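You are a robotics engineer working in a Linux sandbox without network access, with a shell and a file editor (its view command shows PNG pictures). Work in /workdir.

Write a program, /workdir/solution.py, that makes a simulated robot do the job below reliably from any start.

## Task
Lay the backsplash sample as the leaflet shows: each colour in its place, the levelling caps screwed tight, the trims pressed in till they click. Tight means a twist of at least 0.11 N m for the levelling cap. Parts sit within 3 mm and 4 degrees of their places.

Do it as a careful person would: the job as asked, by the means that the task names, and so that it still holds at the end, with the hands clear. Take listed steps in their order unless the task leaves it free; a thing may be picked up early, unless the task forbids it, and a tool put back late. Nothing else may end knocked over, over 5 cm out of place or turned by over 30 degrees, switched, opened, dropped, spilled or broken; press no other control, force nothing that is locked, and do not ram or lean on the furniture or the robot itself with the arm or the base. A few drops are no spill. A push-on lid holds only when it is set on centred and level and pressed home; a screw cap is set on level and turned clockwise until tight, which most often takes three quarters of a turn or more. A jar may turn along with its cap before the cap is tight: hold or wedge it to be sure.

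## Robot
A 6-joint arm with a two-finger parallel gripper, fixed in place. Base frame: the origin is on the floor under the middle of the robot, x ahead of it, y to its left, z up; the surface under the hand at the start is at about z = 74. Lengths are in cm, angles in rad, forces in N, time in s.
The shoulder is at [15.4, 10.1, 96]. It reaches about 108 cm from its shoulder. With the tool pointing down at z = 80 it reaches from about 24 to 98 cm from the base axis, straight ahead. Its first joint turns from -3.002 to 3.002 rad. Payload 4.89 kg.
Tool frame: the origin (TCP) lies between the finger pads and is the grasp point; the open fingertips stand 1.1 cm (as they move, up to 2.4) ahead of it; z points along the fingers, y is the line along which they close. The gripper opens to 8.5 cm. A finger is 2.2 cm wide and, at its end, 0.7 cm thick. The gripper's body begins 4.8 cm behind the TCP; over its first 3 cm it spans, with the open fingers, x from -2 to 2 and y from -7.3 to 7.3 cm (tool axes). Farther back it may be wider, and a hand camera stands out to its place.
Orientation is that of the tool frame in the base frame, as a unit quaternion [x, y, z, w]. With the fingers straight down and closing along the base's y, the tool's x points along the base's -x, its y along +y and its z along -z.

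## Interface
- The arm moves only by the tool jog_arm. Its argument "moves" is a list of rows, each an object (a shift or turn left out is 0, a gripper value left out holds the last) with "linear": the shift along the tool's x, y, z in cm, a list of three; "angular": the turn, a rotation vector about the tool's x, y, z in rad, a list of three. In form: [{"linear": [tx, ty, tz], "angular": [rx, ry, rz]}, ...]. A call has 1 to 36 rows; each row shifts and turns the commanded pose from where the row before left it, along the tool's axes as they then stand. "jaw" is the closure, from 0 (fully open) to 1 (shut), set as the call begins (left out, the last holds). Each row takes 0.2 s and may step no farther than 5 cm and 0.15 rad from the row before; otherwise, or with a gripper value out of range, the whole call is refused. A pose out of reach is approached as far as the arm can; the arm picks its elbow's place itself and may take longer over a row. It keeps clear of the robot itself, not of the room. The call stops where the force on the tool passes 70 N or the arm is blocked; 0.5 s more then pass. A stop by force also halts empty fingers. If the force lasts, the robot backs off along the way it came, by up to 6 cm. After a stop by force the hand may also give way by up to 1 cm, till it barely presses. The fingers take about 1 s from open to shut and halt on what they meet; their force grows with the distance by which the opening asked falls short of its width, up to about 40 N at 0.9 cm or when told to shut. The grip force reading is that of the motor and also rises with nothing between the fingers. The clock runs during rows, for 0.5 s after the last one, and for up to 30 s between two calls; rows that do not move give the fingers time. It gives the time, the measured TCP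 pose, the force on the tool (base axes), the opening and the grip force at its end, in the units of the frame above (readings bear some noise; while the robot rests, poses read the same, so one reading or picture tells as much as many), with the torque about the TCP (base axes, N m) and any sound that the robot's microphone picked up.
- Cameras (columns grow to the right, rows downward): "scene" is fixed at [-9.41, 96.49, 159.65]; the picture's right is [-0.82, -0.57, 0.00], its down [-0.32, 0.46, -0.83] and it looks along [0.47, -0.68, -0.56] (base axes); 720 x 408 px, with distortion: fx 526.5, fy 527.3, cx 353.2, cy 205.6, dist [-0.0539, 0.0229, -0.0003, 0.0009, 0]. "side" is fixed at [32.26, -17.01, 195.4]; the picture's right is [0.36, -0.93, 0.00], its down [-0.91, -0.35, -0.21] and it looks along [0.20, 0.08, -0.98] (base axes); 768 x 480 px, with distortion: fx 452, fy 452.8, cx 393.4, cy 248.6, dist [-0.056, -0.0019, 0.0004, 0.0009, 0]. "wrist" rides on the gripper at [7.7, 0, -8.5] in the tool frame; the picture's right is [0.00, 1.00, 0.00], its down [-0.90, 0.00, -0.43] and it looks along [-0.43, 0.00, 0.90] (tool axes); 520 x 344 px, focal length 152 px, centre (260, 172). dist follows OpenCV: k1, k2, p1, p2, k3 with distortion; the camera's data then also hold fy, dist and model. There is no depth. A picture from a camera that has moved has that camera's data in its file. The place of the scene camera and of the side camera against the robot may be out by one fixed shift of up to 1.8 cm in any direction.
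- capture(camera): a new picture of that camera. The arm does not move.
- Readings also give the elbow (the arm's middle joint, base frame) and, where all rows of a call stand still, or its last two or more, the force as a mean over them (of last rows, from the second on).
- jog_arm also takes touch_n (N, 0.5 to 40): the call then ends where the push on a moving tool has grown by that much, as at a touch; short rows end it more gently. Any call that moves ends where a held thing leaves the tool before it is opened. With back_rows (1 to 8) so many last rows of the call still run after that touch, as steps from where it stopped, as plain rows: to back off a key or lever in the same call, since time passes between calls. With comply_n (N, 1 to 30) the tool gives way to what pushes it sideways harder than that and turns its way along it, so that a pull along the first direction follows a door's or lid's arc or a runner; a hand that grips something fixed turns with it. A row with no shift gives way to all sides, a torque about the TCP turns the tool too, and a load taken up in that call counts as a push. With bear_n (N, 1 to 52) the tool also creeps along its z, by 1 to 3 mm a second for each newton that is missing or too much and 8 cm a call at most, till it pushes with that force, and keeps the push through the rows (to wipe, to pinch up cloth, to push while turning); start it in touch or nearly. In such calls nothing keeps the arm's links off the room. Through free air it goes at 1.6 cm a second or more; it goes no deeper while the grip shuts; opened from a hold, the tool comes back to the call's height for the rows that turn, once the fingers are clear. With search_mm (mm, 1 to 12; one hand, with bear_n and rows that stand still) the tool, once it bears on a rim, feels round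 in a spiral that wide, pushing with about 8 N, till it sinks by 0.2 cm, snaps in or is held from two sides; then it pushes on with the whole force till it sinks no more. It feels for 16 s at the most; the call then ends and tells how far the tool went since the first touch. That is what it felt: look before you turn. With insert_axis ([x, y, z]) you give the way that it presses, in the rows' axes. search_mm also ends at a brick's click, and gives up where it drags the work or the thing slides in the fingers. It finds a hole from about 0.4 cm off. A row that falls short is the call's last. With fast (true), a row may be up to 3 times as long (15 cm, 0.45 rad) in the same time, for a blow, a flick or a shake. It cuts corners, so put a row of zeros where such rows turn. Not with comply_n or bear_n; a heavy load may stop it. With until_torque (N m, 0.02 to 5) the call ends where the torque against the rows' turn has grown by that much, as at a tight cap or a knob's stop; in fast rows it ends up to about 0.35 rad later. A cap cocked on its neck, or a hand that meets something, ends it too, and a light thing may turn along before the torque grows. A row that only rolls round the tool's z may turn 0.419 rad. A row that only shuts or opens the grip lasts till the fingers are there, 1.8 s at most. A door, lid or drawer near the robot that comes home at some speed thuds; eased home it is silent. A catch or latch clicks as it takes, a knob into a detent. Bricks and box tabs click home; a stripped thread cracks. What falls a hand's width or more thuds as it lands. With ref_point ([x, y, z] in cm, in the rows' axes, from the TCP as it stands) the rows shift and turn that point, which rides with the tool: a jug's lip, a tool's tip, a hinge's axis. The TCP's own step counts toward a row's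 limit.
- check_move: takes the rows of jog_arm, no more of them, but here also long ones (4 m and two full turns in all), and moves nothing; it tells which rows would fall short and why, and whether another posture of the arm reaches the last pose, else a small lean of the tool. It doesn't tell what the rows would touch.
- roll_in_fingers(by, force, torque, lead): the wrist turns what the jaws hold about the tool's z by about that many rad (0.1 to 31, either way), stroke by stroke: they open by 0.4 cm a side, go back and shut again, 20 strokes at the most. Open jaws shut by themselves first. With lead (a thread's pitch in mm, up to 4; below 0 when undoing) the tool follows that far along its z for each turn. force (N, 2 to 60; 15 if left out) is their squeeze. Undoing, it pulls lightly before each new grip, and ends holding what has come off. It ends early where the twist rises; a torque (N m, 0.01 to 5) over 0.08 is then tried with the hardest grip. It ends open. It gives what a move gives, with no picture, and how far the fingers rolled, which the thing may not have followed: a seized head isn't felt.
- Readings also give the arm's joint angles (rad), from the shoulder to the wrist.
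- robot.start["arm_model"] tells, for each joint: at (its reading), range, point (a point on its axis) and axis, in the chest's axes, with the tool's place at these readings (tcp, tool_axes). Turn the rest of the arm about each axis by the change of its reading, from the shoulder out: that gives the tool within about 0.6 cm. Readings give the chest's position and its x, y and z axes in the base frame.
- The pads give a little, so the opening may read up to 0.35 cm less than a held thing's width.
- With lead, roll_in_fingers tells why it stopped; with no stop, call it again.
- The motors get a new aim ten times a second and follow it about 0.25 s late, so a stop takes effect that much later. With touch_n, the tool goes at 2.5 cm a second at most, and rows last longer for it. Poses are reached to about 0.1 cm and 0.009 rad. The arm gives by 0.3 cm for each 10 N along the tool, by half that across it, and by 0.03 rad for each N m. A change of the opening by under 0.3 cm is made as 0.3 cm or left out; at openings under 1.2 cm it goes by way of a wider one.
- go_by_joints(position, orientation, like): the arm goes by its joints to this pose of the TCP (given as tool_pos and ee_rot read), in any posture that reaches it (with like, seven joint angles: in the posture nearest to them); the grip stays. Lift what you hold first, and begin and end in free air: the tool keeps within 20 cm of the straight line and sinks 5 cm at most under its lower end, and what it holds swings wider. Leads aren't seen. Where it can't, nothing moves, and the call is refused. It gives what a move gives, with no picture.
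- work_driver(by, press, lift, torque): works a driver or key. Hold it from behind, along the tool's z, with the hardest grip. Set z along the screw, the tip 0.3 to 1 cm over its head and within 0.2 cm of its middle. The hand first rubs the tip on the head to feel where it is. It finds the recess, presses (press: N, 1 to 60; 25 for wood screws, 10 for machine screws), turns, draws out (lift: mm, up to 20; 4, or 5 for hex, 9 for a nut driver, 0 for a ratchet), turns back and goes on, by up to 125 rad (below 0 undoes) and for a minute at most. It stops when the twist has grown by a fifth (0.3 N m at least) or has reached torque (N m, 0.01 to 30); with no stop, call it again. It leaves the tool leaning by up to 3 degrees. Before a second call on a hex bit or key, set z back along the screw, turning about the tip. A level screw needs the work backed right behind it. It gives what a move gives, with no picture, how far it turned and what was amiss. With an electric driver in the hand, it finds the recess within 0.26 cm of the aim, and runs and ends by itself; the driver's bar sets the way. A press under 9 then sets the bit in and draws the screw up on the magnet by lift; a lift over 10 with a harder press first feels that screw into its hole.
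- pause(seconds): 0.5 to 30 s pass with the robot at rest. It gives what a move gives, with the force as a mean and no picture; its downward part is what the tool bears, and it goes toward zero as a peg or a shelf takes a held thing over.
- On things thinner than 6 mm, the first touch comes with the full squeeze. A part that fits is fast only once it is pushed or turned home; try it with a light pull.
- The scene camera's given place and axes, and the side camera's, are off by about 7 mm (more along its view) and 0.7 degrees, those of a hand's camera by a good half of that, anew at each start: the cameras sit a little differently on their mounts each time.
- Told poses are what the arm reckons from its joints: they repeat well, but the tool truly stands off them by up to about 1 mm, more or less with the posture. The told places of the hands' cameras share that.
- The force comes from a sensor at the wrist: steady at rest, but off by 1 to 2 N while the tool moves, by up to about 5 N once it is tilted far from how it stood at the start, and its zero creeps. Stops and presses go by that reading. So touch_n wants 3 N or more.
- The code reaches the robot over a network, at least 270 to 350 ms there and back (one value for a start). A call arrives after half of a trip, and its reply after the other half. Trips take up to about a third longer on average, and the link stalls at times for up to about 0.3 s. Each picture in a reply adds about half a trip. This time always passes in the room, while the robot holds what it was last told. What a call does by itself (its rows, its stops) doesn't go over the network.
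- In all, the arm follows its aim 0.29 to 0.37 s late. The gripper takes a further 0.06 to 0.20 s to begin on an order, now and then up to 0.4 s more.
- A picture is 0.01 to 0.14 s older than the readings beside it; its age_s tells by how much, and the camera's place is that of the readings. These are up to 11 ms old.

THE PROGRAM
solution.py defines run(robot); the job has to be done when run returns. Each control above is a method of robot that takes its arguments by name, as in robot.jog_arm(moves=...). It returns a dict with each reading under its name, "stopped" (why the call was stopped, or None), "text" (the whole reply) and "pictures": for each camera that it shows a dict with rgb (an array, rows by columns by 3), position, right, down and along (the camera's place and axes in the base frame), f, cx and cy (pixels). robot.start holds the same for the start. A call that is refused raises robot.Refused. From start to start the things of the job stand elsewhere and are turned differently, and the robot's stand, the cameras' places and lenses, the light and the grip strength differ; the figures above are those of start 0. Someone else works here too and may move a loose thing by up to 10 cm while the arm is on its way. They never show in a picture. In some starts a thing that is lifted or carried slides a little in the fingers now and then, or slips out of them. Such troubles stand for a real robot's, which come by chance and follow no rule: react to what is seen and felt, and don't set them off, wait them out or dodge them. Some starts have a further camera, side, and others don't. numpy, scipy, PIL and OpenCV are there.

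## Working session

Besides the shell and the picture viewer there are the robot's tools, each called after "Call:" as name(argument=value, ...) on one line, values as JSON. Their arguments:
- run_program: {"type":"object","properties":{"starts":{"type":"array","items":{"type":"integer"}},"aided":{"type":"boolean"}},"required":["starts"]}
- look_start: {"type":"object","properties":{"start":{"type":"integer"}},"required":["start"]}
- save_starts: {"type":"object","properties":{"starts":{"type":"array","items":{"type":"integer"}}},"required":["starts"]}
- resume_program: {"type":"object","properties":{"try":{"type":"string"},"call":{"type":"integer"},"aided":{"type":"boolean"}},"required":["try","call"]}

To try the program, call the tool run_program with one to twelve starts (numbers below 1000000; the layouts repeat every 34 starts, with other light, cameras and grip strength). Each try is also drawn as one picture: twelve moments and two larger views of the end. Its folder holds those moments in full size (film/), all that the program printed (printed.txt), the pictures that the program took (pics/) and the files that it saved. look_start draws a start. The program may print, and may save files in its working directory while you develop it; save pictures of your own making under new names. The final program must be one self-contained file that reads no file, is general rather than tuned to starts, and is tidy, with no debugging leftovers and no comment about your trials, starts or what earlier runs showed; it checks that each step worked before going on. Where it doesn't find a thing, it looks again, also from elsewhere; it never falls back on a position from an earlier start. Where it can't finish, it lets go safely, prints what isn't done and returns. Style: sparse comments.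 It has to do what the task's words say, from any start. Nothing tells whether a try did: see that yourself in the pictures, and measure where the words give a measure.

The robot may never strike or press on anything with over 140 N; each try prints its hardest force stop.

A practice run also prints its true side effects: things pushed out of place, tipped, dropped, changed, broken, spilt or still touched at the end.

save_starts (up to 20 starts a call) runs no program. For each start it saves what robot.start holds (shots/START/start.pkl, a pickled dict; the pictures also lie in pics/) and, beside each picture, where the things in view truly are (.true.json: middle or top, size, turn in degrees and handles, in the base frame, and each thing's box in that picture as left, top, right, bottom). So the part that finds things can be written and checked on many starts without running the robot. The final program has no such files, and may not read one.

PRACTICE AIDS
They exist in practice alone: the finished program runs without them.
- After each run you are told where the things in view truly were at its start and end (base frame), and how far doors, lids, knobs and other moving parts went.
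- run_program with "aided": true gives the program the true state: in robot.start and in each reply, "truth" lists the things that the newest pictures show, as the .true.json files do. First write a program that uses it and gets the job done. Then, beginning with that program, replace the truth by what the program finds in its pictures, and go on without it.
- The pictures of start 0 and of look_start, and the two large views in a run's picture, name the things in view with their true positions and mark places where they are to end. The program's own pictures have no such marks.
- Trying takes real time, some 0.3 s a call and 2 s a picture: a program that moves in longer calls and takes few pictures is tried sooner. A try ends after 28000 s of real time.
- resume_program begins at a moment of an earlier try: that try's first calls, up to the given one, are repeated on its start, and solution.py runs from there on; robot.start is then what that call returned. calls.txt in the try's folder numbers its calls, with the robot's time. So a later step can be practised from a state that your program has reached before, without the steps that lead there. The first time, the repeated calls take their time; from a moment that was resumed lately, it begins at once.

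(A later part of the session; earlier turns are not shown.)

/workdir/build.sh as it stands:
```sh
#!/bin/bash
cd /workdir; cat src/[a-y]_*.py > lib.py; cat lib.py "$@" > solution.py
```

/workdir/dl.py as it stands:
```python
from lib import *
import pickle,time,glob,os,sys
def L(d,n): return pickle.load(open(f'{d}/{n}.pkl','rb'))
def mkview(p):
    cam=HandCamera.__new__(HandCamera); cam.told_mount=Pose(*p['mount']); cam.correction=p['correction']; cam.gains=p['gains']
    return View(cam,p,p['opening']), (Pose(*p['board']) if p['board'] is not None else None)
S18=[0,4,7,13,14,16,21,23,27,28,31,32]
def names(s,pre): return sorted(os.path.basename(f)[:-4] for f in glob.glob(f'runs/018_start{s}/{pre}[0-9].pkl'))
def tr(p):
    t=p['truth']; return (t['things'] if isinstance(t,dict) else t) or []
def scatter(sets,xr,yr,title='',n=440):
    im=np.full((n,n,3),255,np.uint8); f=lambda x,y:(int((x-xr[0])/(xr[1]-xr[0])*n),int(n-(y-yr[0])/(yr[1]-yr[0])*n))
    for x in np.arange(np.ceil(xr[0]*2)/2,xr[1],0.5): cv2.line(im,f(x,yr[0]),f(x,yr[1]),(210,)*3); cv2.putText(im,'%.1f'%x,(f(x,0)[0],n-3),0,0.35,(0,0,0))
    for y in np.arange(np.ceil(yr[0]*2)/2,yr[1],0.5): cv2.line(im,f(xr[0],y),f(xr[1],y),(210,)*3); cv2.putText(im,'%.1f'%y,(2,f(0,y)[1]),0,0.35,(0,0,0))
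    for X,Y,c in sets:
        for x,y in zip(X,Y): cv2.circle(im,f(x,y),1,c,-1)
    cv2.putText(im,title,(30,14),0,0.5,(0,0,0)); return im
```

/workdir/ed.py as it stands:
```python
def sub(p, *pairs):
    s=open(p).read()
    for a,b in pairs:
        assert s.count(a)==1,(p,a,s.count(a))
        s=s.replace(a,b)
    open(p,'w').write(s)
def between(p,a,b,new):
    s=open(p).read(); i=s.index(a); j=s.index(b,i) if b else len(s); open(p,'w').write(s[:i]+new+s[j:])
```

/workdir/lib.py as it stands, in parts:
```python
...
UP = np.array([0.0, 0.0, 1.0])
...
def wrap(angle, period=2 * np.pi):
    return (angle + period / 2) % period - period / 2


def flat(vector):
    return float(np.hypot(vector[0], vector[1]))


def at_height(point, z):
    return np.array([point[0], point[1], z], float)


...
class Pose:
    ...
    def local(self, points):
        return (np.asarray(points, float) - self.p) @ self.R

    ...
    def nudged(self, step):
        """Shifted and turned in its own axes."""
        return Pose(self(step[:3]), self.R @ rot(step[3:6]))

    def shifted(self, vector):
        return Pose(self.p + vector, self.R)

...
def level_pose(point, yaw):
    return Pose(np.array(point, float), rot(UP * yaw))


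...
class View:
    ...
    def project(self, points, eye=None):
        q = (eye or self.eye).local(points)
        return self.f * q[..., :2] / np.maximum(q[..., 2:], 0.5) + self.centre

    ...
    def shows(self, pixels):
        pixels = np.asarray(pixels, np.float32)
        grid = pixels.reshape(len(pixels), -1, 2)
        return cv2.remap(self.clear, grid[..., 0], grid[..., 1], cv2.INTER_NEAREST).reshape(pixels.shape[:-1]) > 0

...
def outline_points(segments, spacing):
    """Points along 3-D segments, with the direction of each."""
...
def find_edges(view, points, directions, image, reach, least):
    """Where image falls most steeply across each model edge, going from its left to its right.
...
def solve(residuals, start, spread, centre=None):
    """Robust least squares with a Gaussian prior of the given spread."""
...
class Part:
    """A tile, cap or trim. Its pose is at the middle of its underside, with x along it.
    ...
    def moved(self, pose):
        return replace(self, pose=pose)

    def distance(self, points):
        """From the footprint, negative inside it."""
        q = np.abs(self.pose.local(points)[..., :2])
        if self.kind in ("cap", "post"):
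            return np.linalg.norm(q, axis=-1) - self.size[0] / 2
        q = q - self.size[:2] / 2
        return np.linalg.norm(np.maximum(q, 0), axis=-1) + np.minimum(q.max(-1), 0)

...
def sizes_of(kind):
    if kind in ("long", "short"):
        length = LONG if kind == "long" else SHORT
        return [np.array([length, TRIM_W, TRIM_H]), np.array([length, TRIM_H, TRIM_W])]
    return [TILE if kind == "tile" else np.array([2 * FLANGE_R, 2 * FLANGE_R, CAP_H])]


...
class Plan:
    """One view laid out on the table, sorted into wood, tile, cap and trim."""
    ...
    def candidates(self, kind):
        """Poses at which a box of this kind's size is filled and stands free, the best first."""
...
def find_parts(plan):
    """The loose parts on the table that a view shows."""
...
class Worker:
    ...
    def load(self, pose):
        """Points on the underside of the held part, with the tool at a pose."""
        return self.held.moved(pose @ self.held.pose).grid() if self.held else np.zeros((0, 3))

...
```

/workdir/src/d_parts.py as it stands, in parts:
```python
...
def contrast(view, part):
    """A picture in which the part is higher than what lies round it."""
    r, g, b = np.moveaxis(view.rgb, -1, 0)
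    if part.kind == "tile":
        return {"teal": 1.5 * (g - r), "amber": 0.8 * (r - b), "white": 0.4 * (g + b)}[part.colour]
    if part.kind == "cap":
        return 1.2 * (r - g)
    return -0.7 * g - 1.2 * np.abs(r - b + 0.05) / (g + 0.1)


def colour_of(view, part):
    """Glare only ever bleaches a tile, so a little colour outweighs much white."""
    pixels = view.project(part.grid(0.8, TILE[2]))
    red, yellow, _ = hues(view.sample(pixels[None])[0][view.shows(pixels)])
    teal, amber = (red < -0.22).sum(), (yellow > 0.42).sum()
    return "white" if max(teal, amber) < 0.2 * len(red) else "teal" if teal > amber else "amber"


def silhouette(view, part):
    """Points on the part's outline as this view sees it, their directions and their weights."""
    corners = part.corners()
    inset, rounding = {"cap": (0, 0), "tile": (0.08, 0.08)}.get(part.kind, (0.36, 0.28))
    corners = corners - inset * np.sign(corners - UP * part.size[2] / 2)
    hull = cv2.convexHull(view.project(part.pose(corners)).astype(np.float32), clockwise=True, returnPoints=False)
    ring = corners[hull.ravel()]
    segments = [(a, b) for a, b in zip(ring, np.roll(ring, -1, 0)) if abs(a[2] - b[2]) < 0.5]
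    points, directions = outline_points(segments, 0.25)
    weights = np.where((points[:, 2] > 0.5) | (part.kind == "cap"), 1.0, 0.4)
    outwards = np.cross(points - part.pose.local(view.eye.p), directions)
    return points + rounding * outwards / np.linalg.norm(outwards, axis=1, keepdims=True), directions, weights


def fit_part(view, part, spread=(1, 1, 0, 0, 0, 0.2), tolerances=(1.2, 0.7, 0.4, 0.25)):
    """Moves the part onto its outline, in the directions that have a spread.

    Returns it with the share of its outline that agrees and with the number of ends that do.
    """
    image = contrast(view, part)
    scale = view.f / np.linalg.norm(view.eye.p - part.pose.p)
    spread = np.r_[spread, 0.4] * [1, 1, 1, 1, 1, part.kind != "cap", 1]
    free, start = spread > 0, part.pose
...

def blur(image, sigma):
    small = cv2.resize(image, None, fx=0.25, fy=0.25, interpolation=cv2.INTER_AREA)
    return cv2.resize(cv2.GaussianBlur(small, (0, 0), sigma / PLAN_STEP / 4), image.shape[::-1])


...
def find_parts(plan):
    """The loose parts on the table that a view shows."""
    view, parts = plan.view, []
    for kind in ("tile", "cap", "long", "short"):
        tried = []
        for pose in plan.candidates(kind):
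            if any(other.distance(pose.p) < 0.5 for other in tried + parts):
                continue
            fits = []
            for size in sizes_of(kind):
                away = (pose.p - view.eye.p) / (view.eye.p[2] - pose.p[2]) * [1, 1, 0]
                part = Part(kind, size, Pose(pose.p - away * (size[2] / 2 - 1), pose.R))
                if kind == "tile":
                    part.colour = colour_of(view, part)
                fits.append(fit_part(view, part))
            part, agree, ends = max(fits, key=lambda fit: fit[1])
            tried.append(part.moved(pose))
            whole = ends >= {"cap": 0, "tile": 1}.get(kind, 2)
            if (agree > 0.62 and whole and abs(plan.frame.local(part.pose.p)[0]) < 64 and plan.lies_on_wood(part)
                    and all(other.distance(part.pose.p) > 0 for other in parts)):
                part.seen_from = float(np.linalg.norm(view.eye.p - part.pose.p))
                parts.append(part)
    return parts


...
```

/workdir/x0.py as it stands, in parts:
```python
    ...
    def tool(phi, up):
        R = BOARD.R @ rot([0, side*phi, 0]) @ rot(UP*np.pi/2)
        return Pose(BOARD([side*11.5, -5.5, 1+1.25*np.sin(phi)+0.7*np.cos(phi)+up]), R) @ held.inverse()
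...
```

View /workdir/v/s.png

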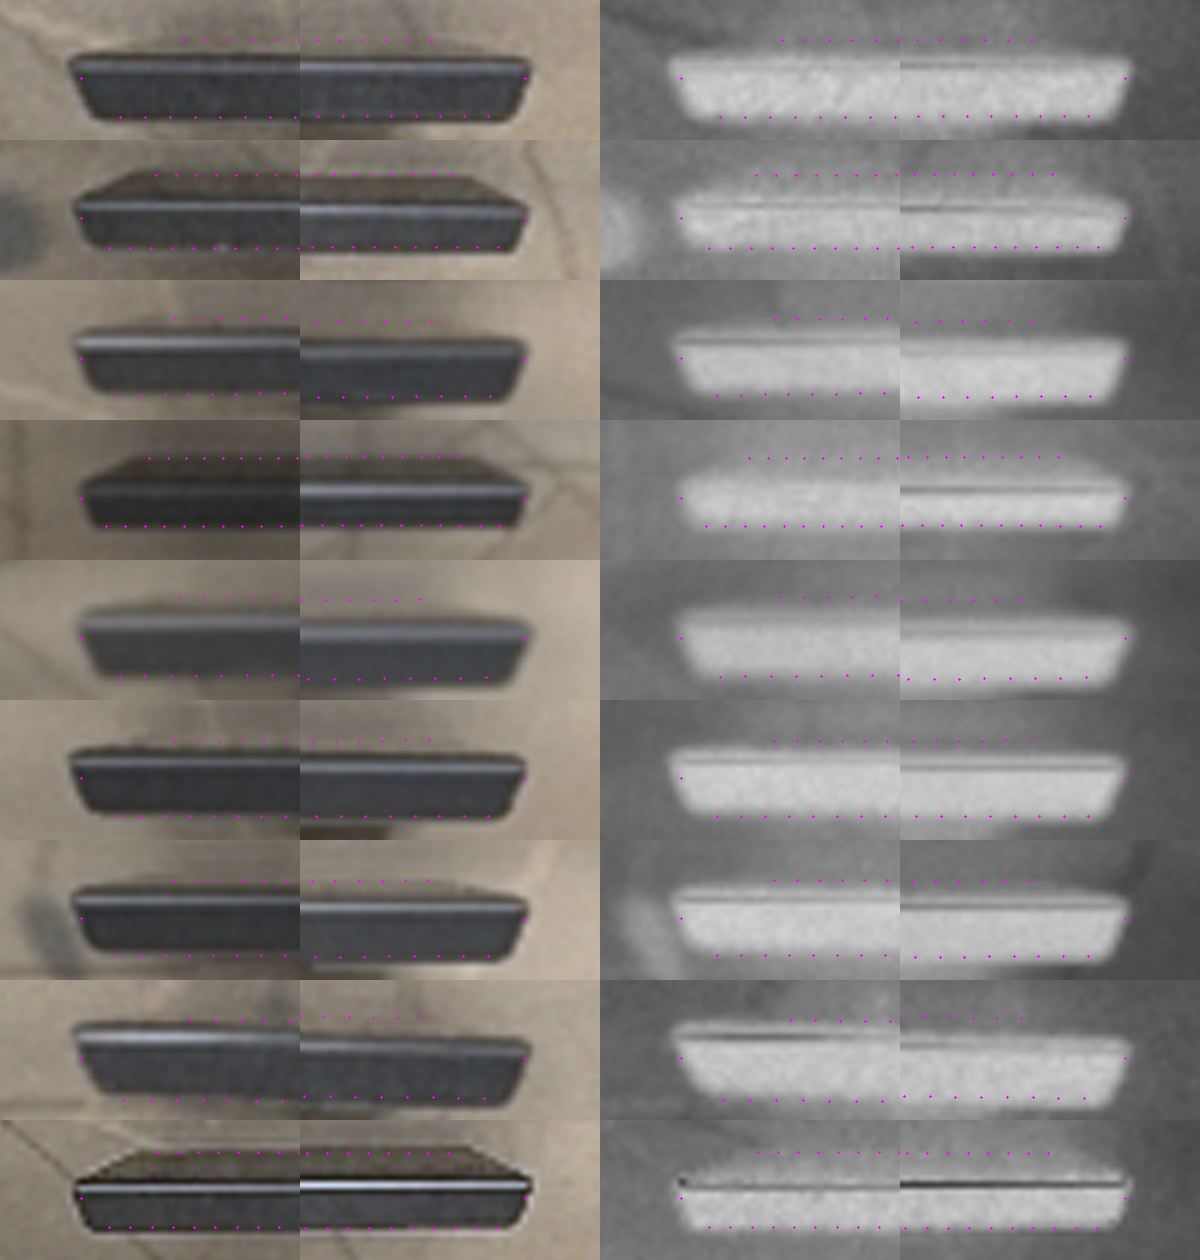

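```bash
cd /workdir && cat > k5.py <<'E'
# regression of find_parts for trims over saved pictures
from dl import *
from multiprocessing import Pool
def one(f):
    p=pickle.load(open(f,'rb'))
    if p['board'] is None or 'held' in p: return []
    v,b=mkview(p); o=[]
    TT=[]
    for t in tr(p):
        if 'trim' in t['name'] and t['centre'][2]<75.5:
            k=t['name'].split()[0]
            TT.append(Part(k,sizes_of(k)[int(t['centre'][2]<74.95)],level_pose(at_height(t['centre'],74),np.radians(t['yaw']))))
    close=[T for T in TT if flat(T.pose.p-v.tool.p)<5 and 85<v.tool.p[2]<90]
    tour=v.tool.p[2]>104
    if not close and not (tour and int(f.split('/p')[1][:-4])<16): return []
    pl=Plan(v,b)
    for k in ('tile','cap'): pl.maps[k]=pl.maps[k]*0
    F=find_parts(pl); used=[]
    for T in TT:
        m=[x for x in F if x.kind==T.kind and flat(x.pose.p-T.pose.p)<2.5]; used+=m
        if T in close or tour:
            e=T.pose.local(m[0].pose.p)[:2] if m else None
            o.append((f[5:-4],T.kind,'close' if T in close else 'tour',bool(m),m and m[0].lying==T.lying,e,m and np.degrees(wrap(m[0].pose.yaw-T.pose.yaw,np.pi)),tuple(np.round(T.pose.p[:2]/3))))
    for x in F:
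        if x not in used and not (b.local(x.pose.p)[1]>19 and abs(b.local(x.pose.p)[0])<30 and not any(T.distance(x.pose.p)<1 for T in TT)): o.append((f[5:-4],x.kind,'false',np.round(b.local(x.pose.p),1)))
    return o
if __name__=='__main__':
    with Pool(2) as P: R=sum(P.map(one,sorted(glob.glob('runs/02[02]_*/p*.pkl')),chunksize=8),[])
    for k in ('long','short'):
        for w in ('close','tour'):
            r=[x for x in R if x[1]==k and x[2]==w]; h=[x for x in r if x[3]]
            e=np.abs([[*x[5],x[6]] for x in h])
            print(k,w,len(r),'found',len(h),'class wrong',sum(not x[4] for x in h),'med',np.round(np.median(e,0),2),'p90',np.round(np.percentile(e,90,0),2),'max',np.round(e.max(0),2))
            if w=='close': print('   miss',[x[0] for x in r if not x[3]][:12],'wrong',[x[0] for x in h if not x[4]])
            else:
                c={}
                for x in r: c[x[0].split('/')[0],x[7]]=c.get((x[0].split('/')[0],x[7]),0)+x[3]
                print('   sightings',sorted(c.values()))
    print('false',[(x[0],x[1],x[3].tolist()) for x in R if x[2]=='false'])
E
time python k5.py
```

```text
long close 58 found 10 class wrong 0 med [0.11 0.24 0.29] p90 [0.17 0.66 0.38] max [0.25 0.71 0.43]
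   miss ['020_start18/p50', '020_start18/p51', '020_start18/p52', '020_start18/p62', '020_start18/p63', '020_start18/p64', '020_start18/p74', '020_start18/p75', '020_start2/p48', '020_start33/p59', '020_start33/p62', '020_start33/p63'] wrong []
long tour 120 found 57 class wrong 5 med [0.12 0.09 0.23] p90 [0.61 0.3  0.41] max [1.75 0.66 0.55]
   sightings [2, 3, 3, 3, 3, 3, 4, 4, 4, 4, 4, 5, 5, 5, 5]
short close 19 found 17 class wrong 0 med [5.000e-02 5.000e-02 8.967e+01] p90 [8.000e-02 2.100e-01 8.994e+01] max [ 0.14  0.29 90.  ]
   miss ['020_start16/p57', '022_start1/p108'] wrong []
short tour 240 found 123 class wrong 6 med [ 0.1   0.1  89.79] p90 [ 0.27  0.31 89.96] max [ 1.2   1.01 90.  ]
   sightings [0, 2, 3, 3, 3, 3, 4, 4, 4, 4, 4, 4, 4, 4, 4, 4, 4, 4, 5, 5, 5, 5, 5, 5, 5, 5, 5, 5, 5, 6]
false [('020_start11/p9', 'short', [-9.0, 15.3, -2.0]), ('020_start23/p14', 'short', [11.8, 15.6, -2.0]), ('020_start3/p12', 'short', [-8.9, 16.1, -2.0]), ('020_start33/p13', 'short', [2.2, 19.6, -2.0]), ('020_start4/p8', 'short', [-10.9, 14.0, -2.0]), ('020_start4/p8', 'short', [8.2, 15.6, -2.0]), ('020_start9/p8', 'short', [-14.6, 13.5, -2.0]), ('022_start0/p13', 'short', [9.3, 12.9, -2.0]), ('022_start0/p8', 'short', [-8.4, 13.0, -2.0]), ('022_start0/p9', 'short', [-8.4, 13.2, -2.0]), ('022_start33/p13', 'short', [-7.3, 18.5, -2.0])]
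real	0m37.093s
user	1m12.010s
sys	0m0.435s
```

```bash
cd /workdir && sed -i "s/np.radians(t\['yaw'\]))))/np.radians(t['yaw']+90*(k=='short')))))/" k5.py && python - <<'E'
from ed import *
sub('src/d_parts.py',
('''    return -0.7 * g - 1.2 * np.abs(r - b + 0.05) / (g + 0.1)
''','''    dark = -0.7 * g - 1.2 * np.abs(r - b + 0.05) / (g + 0.1)
    return cv2.morphologyEx(dark, cv2.MORPH_CLOSE, np.ones((3, 3)))
'''),
('''    corners = corners - inset * np.sign(corners - UP * part.size[2] / 2)
''','''    corners = corners - inset * np.sign(corners - UP * part.size[2] / 2)
    if top_only:
        corners = corners[corners[:, 2] > part.size[2] / 2]
'''),
('def silhouette(view, part):','def silhouette(view, part, top_only=False):'),
('''    points, directions = outline_points(segments, 0.25)
    weights = np.where((points[:, 2] > 0.5) | (part.kind == "cap"), 1.0, 0.4)
''','''    points, directions = outline_points(segments, 0.25)
    weights = np.where((points[:, 2] > 0.5) | (part.kind == "cap"), 1.0, 0.4)
'''),
('tolerances=(1.2, 0.7, 0.4, 0.25)):','tolerances=(1.2, 0.7, 0.4, 0.25), top_only=False):'),
('silhouette(view, part)\n','silhouette(view, part, top_only)\n'),
('''            fits = []
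            for size in sizes_of(kind):
                away = (pose.p - view.eye.p) / (view.eye.p[2] - pose.p[2]) * [1, 1, 0]
                part = Part(kind, size, Pose(pose.p - away * (size[2] / 2 - 1), pose.R))
                if kind == "tile":
                    part.colour = colour_of(view, part)
                fits.append(fit_part(view, part))
            part, agree, ends = max(fits, key=lambda fit: fit[1])
''','''            part = Part(kind, sizes_of(kind)[0], pose)
            if kind == "tile":
                part.colour = colour_of(view, part)
            part, agree, ends = best_fit(view, part)
'''),
('''def blur(image, sigma):''','''def best_fit(view, part):
    """Fits a part as it may rest. Seen from above, a trim's sides mirror the table and may not show."""
    away = (part.pose.p - view.eye.p) / (view.eye.p[2] - part.pose.p[2]) * [1, 1, 0]
    steep = part.is_trim and abs(away @ part.pose.R[:, 1]) < 0.6
    fits = []
    for size, top_only in product(sizes_of(part.kind), (False, True)[:1 + steep]):
        pose = part.pose.shifted(-away * (size[2] * (0.8 if top_only else 0.5) - 1))
        fits.append(fit_part(view, replace(part, size=size, pose=pose), top_only=top_only))
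    return max(fits, key=lambda fit: fit[1] + 0.2 * fit[2])


def blur(image, sigma):'''))
E
./build.sh dev.py; python k5.py
```

```text
long close 58 found 50 class wrong 1 med [0.04 0.03 0.21] p90 [0.11 0.19 0.44] max [1.23 0.62 1.66]
   miss ['020_start18/p51', '020_start18/p62', '020_start18/p64', '020_start18/p76', '020_start33/p68', '020_start33/p75', '022_start1/p98', '022_start33/p66'] wrong ['020_start4/p55']
long tour 120 found 67 class wrong 4 med [0.11 0.12 0.24] p90 [0.58 0.29 0.44] max [1.42 0.76 1.92]
   sightings [3, 3, 4, 4, 4, 4, 4, 5, 5, 5, 5, 5, 5, 5, 6]
short close 19 found 19 class wrong 0 med [0.05 0.05 0.24] p90 [0.14 0.1  0.64] max [0.28 0.13 0.91]
   miss [] wrong []
short tour 240 found 135 class wrong 10 med [0.1  0.11 0.2 ] p90 [0.34 0.3  0.72] max [1.25 1.19 2.17]
   sightings [1, 2, 3, 4, 4, 4, 4, 4, 4, 4, 4, 4, 4, 5, 5, 5, 5, 5, 5, 5, 5, 5, 5, 5, 5, 5, 6, 6, 6, 6]
false [('020_start0/p12', 'short', [10.0, 13.2, -2.0]), ('020_start11/p9', 'short', [-8.9, 15.3, -2.0]), ('020_start13/p13', 'short', [5.8, 14.9, -2.0]), ('020_start23/p13', 'short', [-7.4, 21.6, -2.0]), ('020_start23/p13', 'short', [11.1, 16.0, -2.0]), ('020_start3/p12', 'short', [-8.9, 16.1, -2.0]), ('020_start9/p8', 'short', [-14.7, 13.5, -2.0]), ('020_start9/p9', 'short', [19.0, 18.1, -2.0]), ('022_start1/p8', 'short', [-9.3, 14.7, -2.0]), ('022_start33/p13', 'short', [-7.3, 18.4, -2.0])]
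```

```bash
cd /workdir && cat > k6.py <<'E'
from dl import *
for f in ['020_start4/p55','020_start18/p51', '020_start18/p62', '020_start18/p64', '020_start18/p76', '020_start33/p68', '020_start33/p75', '022_start1/p98', '022_start33/p66']:
    p=pickle.load(open('runs/'+f+'.pkl','rb')); v,b=mkview(p)
    t=[t for t in tr(p) if 'long' in t['name']][0]
    T=Part('long',sizes_of('long')[0],level_pose(at_height(t['centre'],74),np.radians(t['yaw'])))
    pl=Plan(v,b); c=pl.candidates('long')[0]; print(f,np.round(T.pose.local(c.p),1))
    part=T.moved(c); away=(part.pose.p-v.eye.p)/(v.eye.p[2]-part.pose.p[2])*[1,1,0]
    for size,top in product(sizes_of('long'),(0,1)):
        F,a,e=fit_part(v,replace(part,size=size,pose=c.shifted(-away*(size[2]*(0.8 if top else 0.5)-1))),top_only=top)
        print('   ',F.lying,top,np.round(T.pose.local(F.pose.p)[:2],2),round(a,2),e,end='')
    print()
E
python k6.py
```

```text
020_start4/p55 [ 0.5  0.6 -0. ]
    False 0 [0.12 0.51] 0.64 2    False 1 [0.12 0.32] 0.77 2    True 0 [1.26 0.52] 0.67 1    True 1 [1.23 0.55] 0.91 2
020_start18/p51 [-0.1  0.7 -0. ]
    False 0 [-0.19  0.24] 0.73 1    False 1 [0.13 0.25] 0.9 1    True 0 [-0.22  0.25] 0.5 0    True 1 [0.31 0.42] 0.44 1
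020_start18/p62 [ 0.1  0.6 -0. ]
    False 0 [-0.29  0.24] 0.87 1    False 1 [-0.25  0.22] 0.8 1    True 0 [0.24 0.15] 0.55 0    True 1 [0.44 0.25] 0.51 0
020_start18/p64 [-2.4  0.1 -0. ]
    False 0 [-2.37  0.13] 0.93 0    False 1 [-2.28  0.02] 0.93 0    True 0 [-2.54  0.61] 0.87 0    True 1 [-2.57  0.58] 0.89 0
020_start18/p76 [-0.3  0.6 -0. ]
    False 0 [-0.07  0.4 ] 0.62 2    False 1 [-0.06  0.34] 0.55 2    True 0 [-1.27  0.59] 0.91 1    True 1 [-1.24  0.56] 0.94 1
020_start33/p68 [0.6 0.7 0.1]
    False 0 [0.09 0.43] 0.58 2    False 1 [0.07 0.35] 0.6 2    True 0 [0.58 0.63] 0.78 0    True 1 [1.23 0.59] 0.93 1
020_start33/p75 [-0.1  0.1  0.1]
    False 0 [-0.24  0.16] 0.97 1    False 1 [-0.12  0.03] 0.99 1    True 0 [-0.23  0.31] 0.39 0    True 1 [-0.07 -0.29] 0.48 0
022_start1/p98 [-0.3  0.8 -0. ]
    False 0 [-0.13  0.19] 0.84 1    False 1 [-0.14  0.21] 0.67 1    True 0 [-0.97  0.  ] 0.54 1    True 1 [-0.59  0.1 ] 0.76 0
022_start33/p66 [-0.2  0.6  0. ]
    False 0 [-0.22  0.2 ] 0.98 1    False 1 [-0.08  0.07] 0.99 1    True 0 [0.14 0.72] 0.68 0    True 1 [0.   0.67] 0.83 0
```

```bash
cd /workdir && for v in "0.2, 0.36, 0.36), 0.28" "0.1, 0.36, 0.36), 0.28" "0.08, 0.15, 0.15), 0.12" "0.05, 0.08, 0.08), 0.05"; do cp src/d_parts.py /tmp/d.py; sed -i "s/.get(part.kind, (0.36, 0.28))/.get(part.kind, (($v))/" src/d_parts.py; ./build.sh dev.py; echo "== $v"; python k5.py | cut -c1-230; cp /tmp/d.py src/d_parts.py; done
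```

```text
== 0.2, 0.36, 0.36), 0.28
long close 58 found 39 class wrong 1 med [0.03 0.21 0.29] p90 [0.1  0.25 0.5 ] max [1.1  0.62 0.64]
   miss ['020_start18/p50', '020_start18/p64', '020_start18/p76', '020_start33/p62', '020_start33/p63', '020_start33/p66', '020_start33/p67', '020_start33/p74', '020_start4/p55', '020_start4/p57', '020_start4/p58', '022_start0/p74
long tour 120 found 62 class wrong 11 med [0.16 0.1  0.24] p90 [0.93 0.23 0.43] max [1.55 0.66 1.9 ]
   sightings [1, 2, 3, 3, 4, 4, 4, 5, 5, 5, 5, 5, 5, 5, 6]
short close 19 found 6 class wrong 0 med [0.12 0.06 0.29] p90 [0.22 0.08 0.77] max [0.24 0.08 0.89]
   miss ['020_start11/p55', '020_start16/p53', '020_start16/p58', '020_start16/p60', '020_start18/p81', '020_start4/p62', '020_start4/p67', '022_start0/p87', '022_start0/p89', '022_start1/p102', '022_start1/p108', '022_start1/p116
short tour 240 found 115 class wrong 18 med [0.13 0.11 0.21] p90 [0.56 0.29 0.67] max [1.15 0.52 1.09]
   sightings [1, 2, 2, 2, 2, 2, 3, 3, 3, 4, 4, 4, 4, 4, 4, 4, 4, 4, 4, 4, 4, 4, 5, 5, 5, 5, 5, 6, 6, 6]
false [('020_start0/p12', 'short', [10.2, 13.0, -2.0]), ('020_start13/p13', 'short', [6.0, 14.9, -2.0]), ('020_start16/p12', 'long', [20.8, 14.9, -2.0]), ('020_start23/p13', 'short', [-7.3, 21.6, -2.0]), ('020_start23/p13', 'short
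== 0.1, 0.36, 0.36), 0.28
long close 58 found 23 class wrong 1 med [0.05 0.22 0.26] p90 [0.13 0.3  0.53] max [0.91 0.61 0.6 ]
   miss ['020_start16/p51', '020_start18/p50', '020_start18/p51', '020_start18/p52', '020_start18/p64', '020_start18/p76', '020_start2/p48', '020_start33/p59', '020_start33/p60', '020_start33/p63', '020_start33/p64', '020_start33/
long tour 120 found 55 class wrong 17 med [0.16 0.12 0.21] p90 [1.18 0.26 0.42] max [1.5  0.62 0.58]
   sightings [1, 2, 3, 3, 3, 4, 4, 4, 4, 4, 4, 4, 4, 5, 6]
short close 19 found 2 class wrong 0 med [0.19 0.06 0.78] p90 [0.22 0.06 0.86] max [0.23 0.06 0.88]
   miss ['020_start11/p55', '020_start16/p53', '020_start16/p57', '020_start16/p58', '020_start16/p60', '020_start16/p62', '020_start18/p78', '020_start18/p81', '020_start4/p62', '020_start4/p67', '022_start0/p87', '022_start0/p89
short tour 240 found 88 class wrong 26 med [0.21 0.14 0.22] p90 [0.73 0.32 0.64] max [1.09 0.57 1.04]
   sightings [0, 1, 1, 1, 1, 1, 2, 2, 2, 2, 2, 3, 3, 3, 3, 3, 3, 4, 4, 4, 4, 4, 4, 4, 4, 4, 4, 5, 5, 5]
false [('020_start13/p13', 'short', [6.0, 14.9, -2.0]), ('020_start16/p13', 'short', [-9.4, 15.8, -2.0]), ('020_start18/p10', 'short', [23.0, 18.4, -2.0]), ('020_start23/p14', 'short', [11.9, 15.6, -2.0]), ('020_start33/p9', 'shor
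== 0.08, 0.15, 0.15), 0.12
long close 58 found 8 class wrong 0 med [0.04 0.1  0.24] p90 [0.11 0.17 0.6 ] max [0.11 0.18 0.88]
   miss ['020_start16/p51', '020_start18/p50', '020_start18/p62', '020_start18/p63', '020_start18/p64', '020_start18/p74', '020_start18/p75', '020_start18/p76', '020_start2/p48', '020_start33/p59', '020_start33/p62', '020_start33/
long tour 120 found 64 class wrong 8 med [0.14 0.09 0.22] p90 [0.92 0.21 0.49] max [1.3  0.47 1.96]
   sightings [3, 3, 4, 4, 4, 4, 4, 4, 4, 4, 5, 5, 5, 5, 6]
short close 19 found 8 class wrong 1 med [0.08 0.07 0.28] p90 [0.26 0.26 0.66] max [0.45 0.54 0.88]
   miss ['020_start11/p55', '020_start16/p58', '020_start16/p60', '020_start18/p78', '020_start18/p81', '020_start4/p62', '020_start4/p67', '022_start0/p87', '022_start0/p89', '022_start1/p116', '022_start33/p82'] wrong ['020_star
short tour 240 found 123 class wrong 9 med [0.14 0.11 0.19] p90 [0.48 0.33 0.62] max [1.11 0.57 1.2 ]
   sightings [1, 2, 2, 3, 3, 3, 3, 3, 3, 3, 4, 4, 4, 4, 4, 4, 4, 4, 5, 5, 5, 5, 5, 5, 5, 6, 6, 6, 6, 6]
false [('020_start13/p13', 'short', [6.0, 14.8, -2.0]), ('020_start16/p13', 'short', [-9.4, 15.6, -2.0]), ('020_start3/p12', 'short', [-9.4, 16.0, -2.0]), ('020_start3/p13', 'short', [1.2, 16.5, -2.0]), ('020_start9/p8', 'short', 
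== 0.05, 0.08, 0.08), 0.05
long close 58 found 10 class wrong 0 med [0.06 0.05 0.21] p90 [0.08 0.14 0.51] max [0.11 0.16 0.82]
   miss ['020_start16/p51', '020_start18/p50', '020_start18/p62', '020_start18/p63', '020_start18/p64', '020_start18/p74', '020_start18/p75', '020_start18/p76', '020_start2/p48', '020_start2/p49', '020_start33/p59', '020_start33/p
long tour 120 found 63 class wrong 11 med [0.14 0.09 0.23] p90 [0.93 0.25 0.52] max [1.4  0.58 1.93]
   sightings [2, 3, 3, 3, 4, 4, 4, 4, 5, 5, 5, 5, 5, 5, 6]
short close 19 found 14 class wrong 0 med [0.04 0.04 0.17] p90 [0.12 0.12 0.51] max [0.13 0.14 0.88]
   miss ['020_start11/p55', '020_start16/p60', '020_start4/p67', '022_start0/p87', '022_start0/p89'] wrong []
short tour 240 found 127 class wrong 7 med [0.16 0.13 0.21] p90 [0.5  0.36 0.62] max [1.12 0.67 1.77]
   sightings [1, 2, 3, 3, 3, 3, 3, 3, 4, 4, 4, 4, 4, 4, 4, 4, 4, 4, 5, 5, 5, 5, 5, 5, 6, 6, 6, 6, 6, 6]
false [('020_start0/p12', 'short', [10.3, 12.9, -2.0]), ('020_start13/p13', 'short', [6.0, 14.8, -2.0]), ('020_start3/p12', 'short', [-8.7, 15.7, -2.0]), ('020_start3/p13', 'short', [1.2, 16.5, -2.0])]
```

```bash
cd /workdir && for v in "0.45, 0.36, 0.36), 0.28" "0.55, 0.36, 0.36), 0.28" "0.45, 0.3, 0.36), 0.28" ; do cp src/d_parts.py /tmp/d.py; sed -i "s/.get(part.kind, (0.36, 0.28))/.get(part.kind, (($v))/" src/d_parts.py; ./build.sh dev.py; echo "== $v"; python k5.py | cut -c1-230; cp /tmp/d.py src/d_parts.py; done
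```

```text
== 0.45, 0.36, 0.36), 0.28
long close 58 found 30 class wrong 0 med [0.05 0.03 0.26] p90 [0.21 0.33 0.62] max [0.3  0.62 1.67]
   miss ['020_start16/p51', '020_start18/p50', '020_start18/p52', '020_start18/p64', '020_start2/p48', '020_start2/p49', '020_start33/p59', '020_start33/p60', '020_start33/p62', '020_start33/p64', '020_start33/p67', '020_start33/p
long tour 120 found 66 class wrong 3 med [0.1  0.13 0.23] p90 [0.59 0.29 0.42] max [1.5  0.66 1.91]
   sightings [3, 3, 4, 4, 4, 4, 4, 4, 5, 5, 5, 5, 5, 5, 6]
short close 19 found 18 class wrong 0 med [0.08 0.05 0.25] p90 [0.18 0.1  0.58] max [0.24 0.14 0.92]
   miss ['020_start16/p57'] wrong []
short tour 240 found 128 class wrong 9 med [0.12 0.11 0.2 ] p90 [0.33 0.29 0.67] max [1.13 1.19 2.24]
   sightings [1, 2, 3, 3, 3, 3, 3, 4, 4, 4, 4, 4, 4, 4, 4, 5, 5, 5, 5, 5, 5, 5, 5, 5, 5, 5, 5, 6, 6, 6]
false [('020_start3/p12', 'short', [-9.0, 16.1, -2.0]), ('020_start9/p12', 'short', [1.9, 14.7, -2.0]), ('020_start9/p13', 'short', [2.9, 14.1, -2.0]), ('022_start0/p12', 'short', [9.7, 13.3, -2.0]), ('022_start1/p8', 'short', [-9
== 0.55, 0.36, 0.36), 0.28
long close 58 found 8 class wrong 0 med [0.31 0.27 0.62] p90 [0.37 0.42 1.67] max [0.38 0.46 1.67]
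   miss ['020_start11/p53', '020_start16/p51', '020_start18/p50', '020_start18/p52', '020_start18/p63', '020_start18/p64', '020_start18/p74', '020_start18/p75', '020_start2/p48', '020_start2/p49', '020_start33/p59', '020_start33/p
long tour 120 found 58 class wrong 1 med [0.13 0.15 0.23] p90 [0.47 0.33 0.44] max [0.67 0.62 1.96]
   sightings [2, 3, 3, 3, 3, 3, 4, 4, 4, 4, 5, 5, 5, 5, 5]
short close 19 found 10 class wrong 0 med [0.14 0.05 0.2 ] p90 [0.17 0.13 0.7 ] max [0.21 0.13 0.91]
   miss ['020_start11/p55', '020_start16/p55', '020_start16/p57', '020_start16/p58', '020_start16/p62', '020_start4/p62', '022_start0/p87', '022_start33/p82', '022_start33/p88'] wrong []
short tour 240 found 118 class wrong 16 med [0.14 0.14 0.22] p90 [0.35 0.39 0.65] max [1.19 1.2  2.03]
   sightings [1, 2, 2, 2, 2, 3, 3, 3, 3, 3, 3, 4, 4, 4, 4, 4, 4, 5, 5, 5, 5, 5, 5, 5, 5, 5, 5, 5, 6, 6]
false [('020_start3/p12', 'short', [1.5, 16.5, -2.0]), ('020_start3/p12', 'short', [-9.1, 16.1, -2.0]), ('020_start4/p13', 'short', [6.3, 15.0, -2.0]), ('020_start4/p8', 'short', [-10.8, 13.8, -2.0]), ('020_start9/p13', 'short', [
== 0.45, 0.3, 0.36), 0.28
long close 58 found 7 class wrong 0 med [0.08 0.46 0.26] p90 [0.12 0.58 0.35] max [0.14 0.6  0.37]
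   miss ['020_start11/p53', '020_start16/p51', '020_start18/p50', '020_start18/p51', '020_start18/p52', '020_start18/p62', '020_start18/p63', '020_start18/p64', '020_start18/p74', '020_start18/p75', '020_start18/p76', '020_start2/
long tour 120 found 61 class wrong 0 med [0.13 0.14 0.24] p90 [0.49 0.35 0.45] max [1.65 0.48 1.93]
   sightings [3, 3, 3, 3, 4, 4, 4, 4, 4, 4, 5, 5, 5, 5, 5]
short close 19 found 13 class wrong 0 med [0.15 0.05 0.22] p90 [0.25 0.07 0.72] max [0.28 0.13 0.92]
   miss ['020_start16/p58', '022_start0/p87', '022_start0/p89', '022_start1/p102', '022_start1/p116', '022_start33/p82'] wrong []
short tour 240 found 125 class wrong 7 med [0.14 0.12 0.2 ] p90 [0.3  0.3  0.65] max [1.11 1.12 1.91]
   sightings [1, 2, 2, 3, 3, 3, 3, 4, 4, 4, 4, 4, 4, 4, 4, 4, 5, 5, 5, 5, 5, 5, 5, 5, 5, 5, 5, 5, 6, 6]
false [('020_start9/p12', 'short', [1.9, 14.7, -2.0]), ('020_start9/p12', 'short', [-14.0, 14.0, -2.0]), ('020_start9/p13', 'short', [2.9, 14.1, -2.0]), ('022_start33/p13', 'short', [-7.4, 18.4, -2.0])]
```

```bash
cd /workdir && python - <<'E'
from ed import *
between('src/d_parts.py','def fit_part(','def best_fit(','''def fit_part(view, part, spread=(1, 1, 0, 0, 0, 0.2), tolerances=(1.2, 0.7, 0.4, 0.25), top_only=False):
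    """Moves the part onto its outline, in the directions that have a spread.

    Returns it with the share of its outline that agrees and with the number of ends that do.
    """
    image = contrast(view, part)
    scale = view.f / np.linalg.norm(view.eye.p - part.pose.p)
    # After the pose come the outline's swelling in pixels and a trim's seeming excess of length at each end.
    spread = np.r_[spread, 0.4, 0.4] * [1, 1, 1, 1, 1, part.kind != "cap", 1, part.is_trim]
    free, start = spread > 0, part.pose
    x = np.zeros(8)

    def filled(values):
        x[free] = values
        return x
    for tolerance in tolerances:
        points, directions, weights = silhouette(view, part, top_only)
        end = np.sign(points[:, 0]) * (np.abs(directions[:, 1]) > 0.9)
        stretch = np.outer(end, [1, 0, 0])
        good, found, normal = find_edges(view, part.pose(points + x[7] * stretch), directions @ part.pose.R.T, image,
                                         max(1.5, tolerance * scale), 0.04)
        if good.sum() < 6:
            return part, 0.0, 0

        def residuals(y):
            return ((view.project(start.nudged(y)(points + y[7] * stretch)) - found) * normal).sum(1) + y[6]
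        filled(solve(lambda y: (residuals(filled(y)) * weights)[good], x[free], spread[free]))
        part = part.moved(start.nudged(x))
    agrees = good & (np.abs(residuals(x)) < max(1.0, 0.17 * scale))
    shown = view.shows(view.project(part.pose(points))) | agrees
    ends = sum(agrees[end == side].sum() >= max(1, 0.4 * (end == side).sum()) for side in (-1, 1))
    return part, weights[agrees].sum() / max(weights[shown].sum(), 0.5 * weights.sum()), ends * (abs(x[7]) < 0.5)


''')
E
for v in "0.36, 0.36, 0.36), 0.28" "0.33, 0.3, 0.3), 0.28" "0.36, 0.36, 0.3), 0.22"  ; do cp src/d_parts.py /tmp/d.py; sed -i "s/.get(part.kind, (0.36, 0.28))/.get(part.kind, (($v))/" src/d_parts.py; ./build.sh dev.py; echo "== $v"; python k5.py | cut -c1-230; cp /tmp/d.py src/d_parts.py; done
```

```text
== 0.36, 0.36, 0.36), 0.28
long close 58 found 55 class wrong 0 med [0.03 0.03 0.22] p90 [0.09 0.24 0.51] max [0.19 0.62 1.67]
   miss ['020_start18/p64', '020_start18/p76', '020_start33/p68'] wrong []
long tour 120 found 79 class wrong 13 med [0.14 0.12 0.22] p90 [1.19 0.29 0.43] max [1.56 0.66 1.97]
   sightings [3, 4, 4, 5, 5, 5, 5, 6, 6, 6, 6, 6, 6, 6, 6]
short close 19 found 19 class wrong 0 med [0.03 0.05 0.24] p90 [0.12 0.1  0.53] max [0.19 0.14 0.91]
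   miss [] wrong []
short tour 240 found 140 class wrong 15 med [0.12 0.11 0.21] p90 [0.32 0.3  0.68] max [1.2  1.15 2.07]
   sightings [1, 2, 4, 4, 4, 4, 4, 4, 4, 4, 4, 5, 5, 5, 5, 5, 5, 5, 5, 5, 5, 5, 5, 5, 6, 6, 6, 6, 6, 6]
false [('020_start11/p9', 'short', [-9.0, 15.3, -2.0]), ('020_start9/p9', 'short', [19.0, 18.1, -2.0]), ('022_start33/p13', 'short', [-7.4, 18.4, -2.0])]
== 0.33, 0.3, 0.3), 0.28
long close 58 found 57 class wrong 0 med [0.03 0.03 0.21] p90 [0.08 0.11 0.45] max [0.18 0.64 0.54]
   miss ['020_start18/p64'] wrong []
long tour 120 found 77 class wrong 14 med [0.14 0.13 0.22] p90 [1.08 0.26 0.45] max [1.65 0.61 1.99]
   sightings [3, 4, 4, 4, 5, 5, 5, 5, 6, 6, 6, 6, 6, 6, 6]
short close 19 found 19 class wrong 0 med [0.03 0.04 0.25] p90 [0.09 0.1  0.62] max [0.19 0.15 0.9 ]
   miss [] wrong []
short tour 240 found 138 class wrong 17 med [0.11 0.13 0.2 ] p90 [0.36 0.33 0.64] max [1.18 0.66 0.94]
   sightings [1, 2, 3, 4, 4, 4, 4, 4, 4, 4, 4, 5, 5, 5, 5, 5, 5, 5, 5, 5, 5, 5, 5, 5, 5, 6, 6, 6, 6, 6]
false [('020_start9/p12', 'short', [3.1, 14.8, -2.0]), ('020_start9/p12', 'short', [-14.0, 14.0, -2.0]), ('022_start33/p13', 'short', [-7.4, 18.4, -2.0])]
== 0.36, 0.36, 0.3), 0.22
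long close 58 found 55 class wrong 0 med [0.03 0.11 0.23] p90 [0.1  0.26 0.5 ] max [0.23 0.47 1.74]
   miss ['020_start18/p64', '020_start18/p76', '020_start33/p68'] wrong []
long tour 120 found 75 class wrong 14 med [0.13 0.11 0.23] p90 [1.04 0.32 0.42] max [1.82 0.67 1.88]
   sightings [3, 4, 4, 4, 5, 5, 5, 5, 5, 5, 6, 6, 6, 6, 6]
short close 19 found 19 class wrong 0 med [0.04 0.05 0.29] p90 [0.15 0.11 0.69] max [0.16 0.13 0.93]
   miss [] wrong []
short tour 240 found 140 class wrong 14 med [0.12 0.11 0.21] p90 [0.33 0.32 0.72] max [1.27 1.16 2.09]
   sightings [1, 2, 4, 4, 4, 4, 4, 4, 4, 4, 4, 5, 5, 5, 5, 5, 5, 5, 5, 5, 5, 5, 5, 5, 6, 6, 6, 6, 6, 6]
false [('020_start11/p9', 'short', [-9.0, 15.3, -2.0]), ('020_start3/p12', 'short', [1.1, 16.5, -2.0]), ('020_start3/p12', 'short', [-7.9, 15.8, -2.0]), ('022_start0/p12', 'short', [9.7, 13.3, -2.0]), ('022_start33/p13', 'short', 
```

```bash
cd /workdir && sed -i "s/.get(part.kind, (0.36, 0.28))/.get(part.kind, (0.31, 0.28))/" src/d_parts.py && awk '/ c56 /,/ c98 /' runs/022_start1/log.txt | cut -c1-140 | grep -v PIC | head -50; python - <<'E'
from dl import *
d='runs/022_start1'
for n in (21,22,23,26,27,30,31,34,38):
    p=L(d,'p%d'%n); v,b=mkview(p)
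    print(n,p['who'][1:3],[(np.round(b.local(t['centre']),1).tolist(),t['yaw']) for t in tr(p) if flat(b.local(t['centre'])-[-27,9,0])<16])
E
```

```text
track [0.0, -0.01] -0.05 0.94
NOTE scan short trim [12.9, 1.9, 1.0]
tile (0, 0) amber 0 0.98 [0.01, -0.01] -0.3
  c57 t122 go<look_at p [64.39, -3.02, 99.86] y-0.050 F [-0.5, 0.6, 0.1] T [-0.1, -0.05, -0.01] op 6.96/0  
  c59 t127 go<look_at p [65.92, 34.06, 87.97] y-0.154 F [-0.2, -0.2, 0.1] T [0.02, -0.03, 0.01] op 6.96/0  
  c61 t129 grip<pick p [65.92, 34.05, 87.97] y-0.154 F [0.0, 0.1, -0.2] T [-0.03, -0.01, 0.0] op 6.96/0  
  c62 t131 go<pick p [65.94, 34.04, 79.74] y-0.154 F [0.1, 0.3, 0.1] T [-0.05, 0.03, 0.01] op 6.96/0  
  c63 t135 touch<pick p [65.94, 34.01, 76.5] y-0.154 F [-0.3, 0.6, 0.3] T [-0.1, -0.03, 0.01] op 6.96/0  
  c64 t137 grip<pick p [65.94, 34.02, 76.5] y-0.154 F [0.2, 0.2, 0.4] T [-0.04, 0.04, 0.01] op 0.00/32  
PROBLEM lay_rows the white tile is not between the fingers
  c65 t139 recover<_run_code p [65.94, 34.02, 76.5] y-0.154 F [0.0, 0.5, 0.1] T [-0.08, 0.02, 0.02] op 0.00/32  
  c66 t141 rise<recover p [65.91, 34.01, 81.5] y-0.152 F [0.3, 0.2, -0.7] T [-0.03, 0.05, 0.0] op 0.00/32  
  c67 t143 grip<look_at p [65.91, 34.01, 81.51] y-0.154 F [0.2, 0.5, -0.2] T [-0.07, 0.04, -0.01] op 7.05/0  
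  c68 t146 go<look_at p [59.07, 9.84, 90.94] y-0.000 F [-0.1, 0.4, 0.0] T [-0.06, 0.01, 0.0] op 7.05/0  
track [-0.01, 0.0] -0.12 0.95
tile (0, 0) amber 0 0.98 [0.0, -0.01] 0.2
  c70 t150 go<look_at p [65.9, 34.05, 99.97] y0.518 F [-0.2, 0.0, 0.3] T [-0.01, -0.03, 0.0] op 7.05/0  
  c72 t156 go<look_at p [73.03, 38.77, 91.01] y2.503 F [-0.3, 0.0, 0.9] T [-0.01, -0.04, 0.01] op 7.05/0  
  c74 t162 go<look_at p [76.35, 38.61, 90.99] y0.503 F [0.2, 0.1, -0.3] T [-0.02, 0.05, 0.0] op 7.05/0  
  c76 t167 go<look_at p [74.74, 35.65, 90.94] y-1.496 F [0.2, 0.3, -0.1] T [-0.04, 0.05, 0.0] op 7.05/0  
STRAY white tile p26 at [-27.6, 12.3, -1.1] fill 0.98 err [-0.1, -0.1, 0.3] yaw 0 tilt 4/0
fetch white tile True (0.64, 7.8, [3.8, 0.0, -0.5])
  c78 t172 grip<pick p [74.74, 35.65, 90.94] y-1.496 F [-0.1, 0.5, -0.2] T [-0.06, 0.01, 0.01] op 7.83/0  
  c79 t176 go<pick p [71.07, 38.02, 79.41] y-0.140 F [-0.5, 0.3, 0.2] T [-0.04, -0.07, 0.02] op 7.83/0  
  c80 t180 touch<pick p [71.05, 37.96, 76.14] y-0.140 F [-0.1, 0.2, 0.3] T [-0.03, -0.01, 0.01] op 7.83/0  
  c81 t182 grip<pick p [71.05, 37.97, 76.17] y-0.140 F [-0.4, 0.5, 0.5] T [-0.06, -0.04, 0.02] op 5.01/41  
  c82 t184 touch<pick p [71.06, 38.01, 77.17] y-0.140 F [0.0, 0.5, -0.8] T [-0.07, 0.05, -0.01] op 5.01/40  
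  c83 t186 rise<pick p [71.08, 37.93, 80.12] y-0.140 F [-0.1, 0.3, -1.0] T [-0.05, 0.02, -0.01] op 5.01/41  
  c84 t188 go<put_down p [67.61, 37.43, 77.48] y-0.140 F [-0.4, 0.4, -0.6] T [-0.06, -0.02, 0.01] op 5.01/41  
  c85 t191 touch<sink p [67.62, 37.45, 76.23] y-0.140 F [-0.2, 0.3, 0.6] T [-0.06, -0.02, 0.02] op 5.01/41 stopped in row 8: the force on th
  c86 t192 grip<let_go p [67.62, 37.45, 76.23] y-0.140 F [-0.7, 0.5, 0.6] T [-0.09, -0.1, 0.01] op 6.21/0  
  c87 t194 rise<let_go p [67.63, 37.43, 78.75] y-0.140 F [-0.2, 0.2, -0.1] T [-0.06, -0.03, 0.0] op 6.21/0  
  c88 t196 grip<look_at p [67.63, 37.43, 78.76] y-0.140 F [-0.2, 0.4, -0.2] T [-0.08, -0.03, 0.0] op 6.99/0  
  c89 t199 go<look_at p [71.58, 36.88, 100.01] y0.509 F [-0.2, 0.6, -0.5] T [-0.09, -0.01, -0.02] op 6.99/0  
  c91 t205 go<look_at p [70.18, 38.25, 91.01] y2.513 F [-0.2, 0.1, 0.4] T [-0.03, -0.03, 0.02] op 6.99/0  
  c93 t210 go<look_at p [73.53, 38.07, 90.99] y0.514 F [-0.3, 0.0, 0.3] T [-0.01, -0.03, 0.01] op 6.99/0  
  c95 t216 go<look_at p [71.95, 35.03, 90.95] y-1.489 F [0.3, 0.2, -0.4] T [-0.03, 0.05, 0.0] op 6.99/0  
STRAY white tile p30 at [-26.9, 9.0, -1.2] fill 0.99 err [-0.0, -0.1, 0.3] yaw -0 tilt 6/0
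fetch white tile True (0.61, 7.8, [2.4, -0.0, -0.5])
  c97 t221 grip<pick p [71.96, 35.03, 90.95] y-1.489 F [0.0, 0.4, -0.2] T [-0.06, 0.01, -0.01] op 7.80/0  
  c98 t225 go<pick p [69.15, 37.17, 79.43] y-0.132 F [0.3, 0.4, 0.3] T [-0.08, 0.05, 0.01] op 7.80/0  
21 ['look_at', 'measure'] [([-24.3, 3.4, -1.5], 171.0)]
22 ['look_at', 'track_board'] [([-27.7, 12.4, -1.5], 172.0)]
23 ['look_at', 'locate'] [([-27.7, 12.4, -1.5], 172.0)]
26 ['look_at', 'locate'] [([-27.7, 12.4, -1.5], 172.0)]
27 ['look_at', 'locate'] [([-27.0, 9.1, -1.5], 173.0)]
30 ['look_at', 'locate'] [([-27.0, 9.1, -1.5], 173.0)]
31 ['look_at', 'locate'] [([-27.0, 6.0, -1.5], 173.0)]
34 ['look_at', 'locate'] [([-27.0, 6.0, -1.5], 173.0)]
38 ['look_at', 'locate'] [([-27.0, 6.1, -1.5], 172.0)]
```

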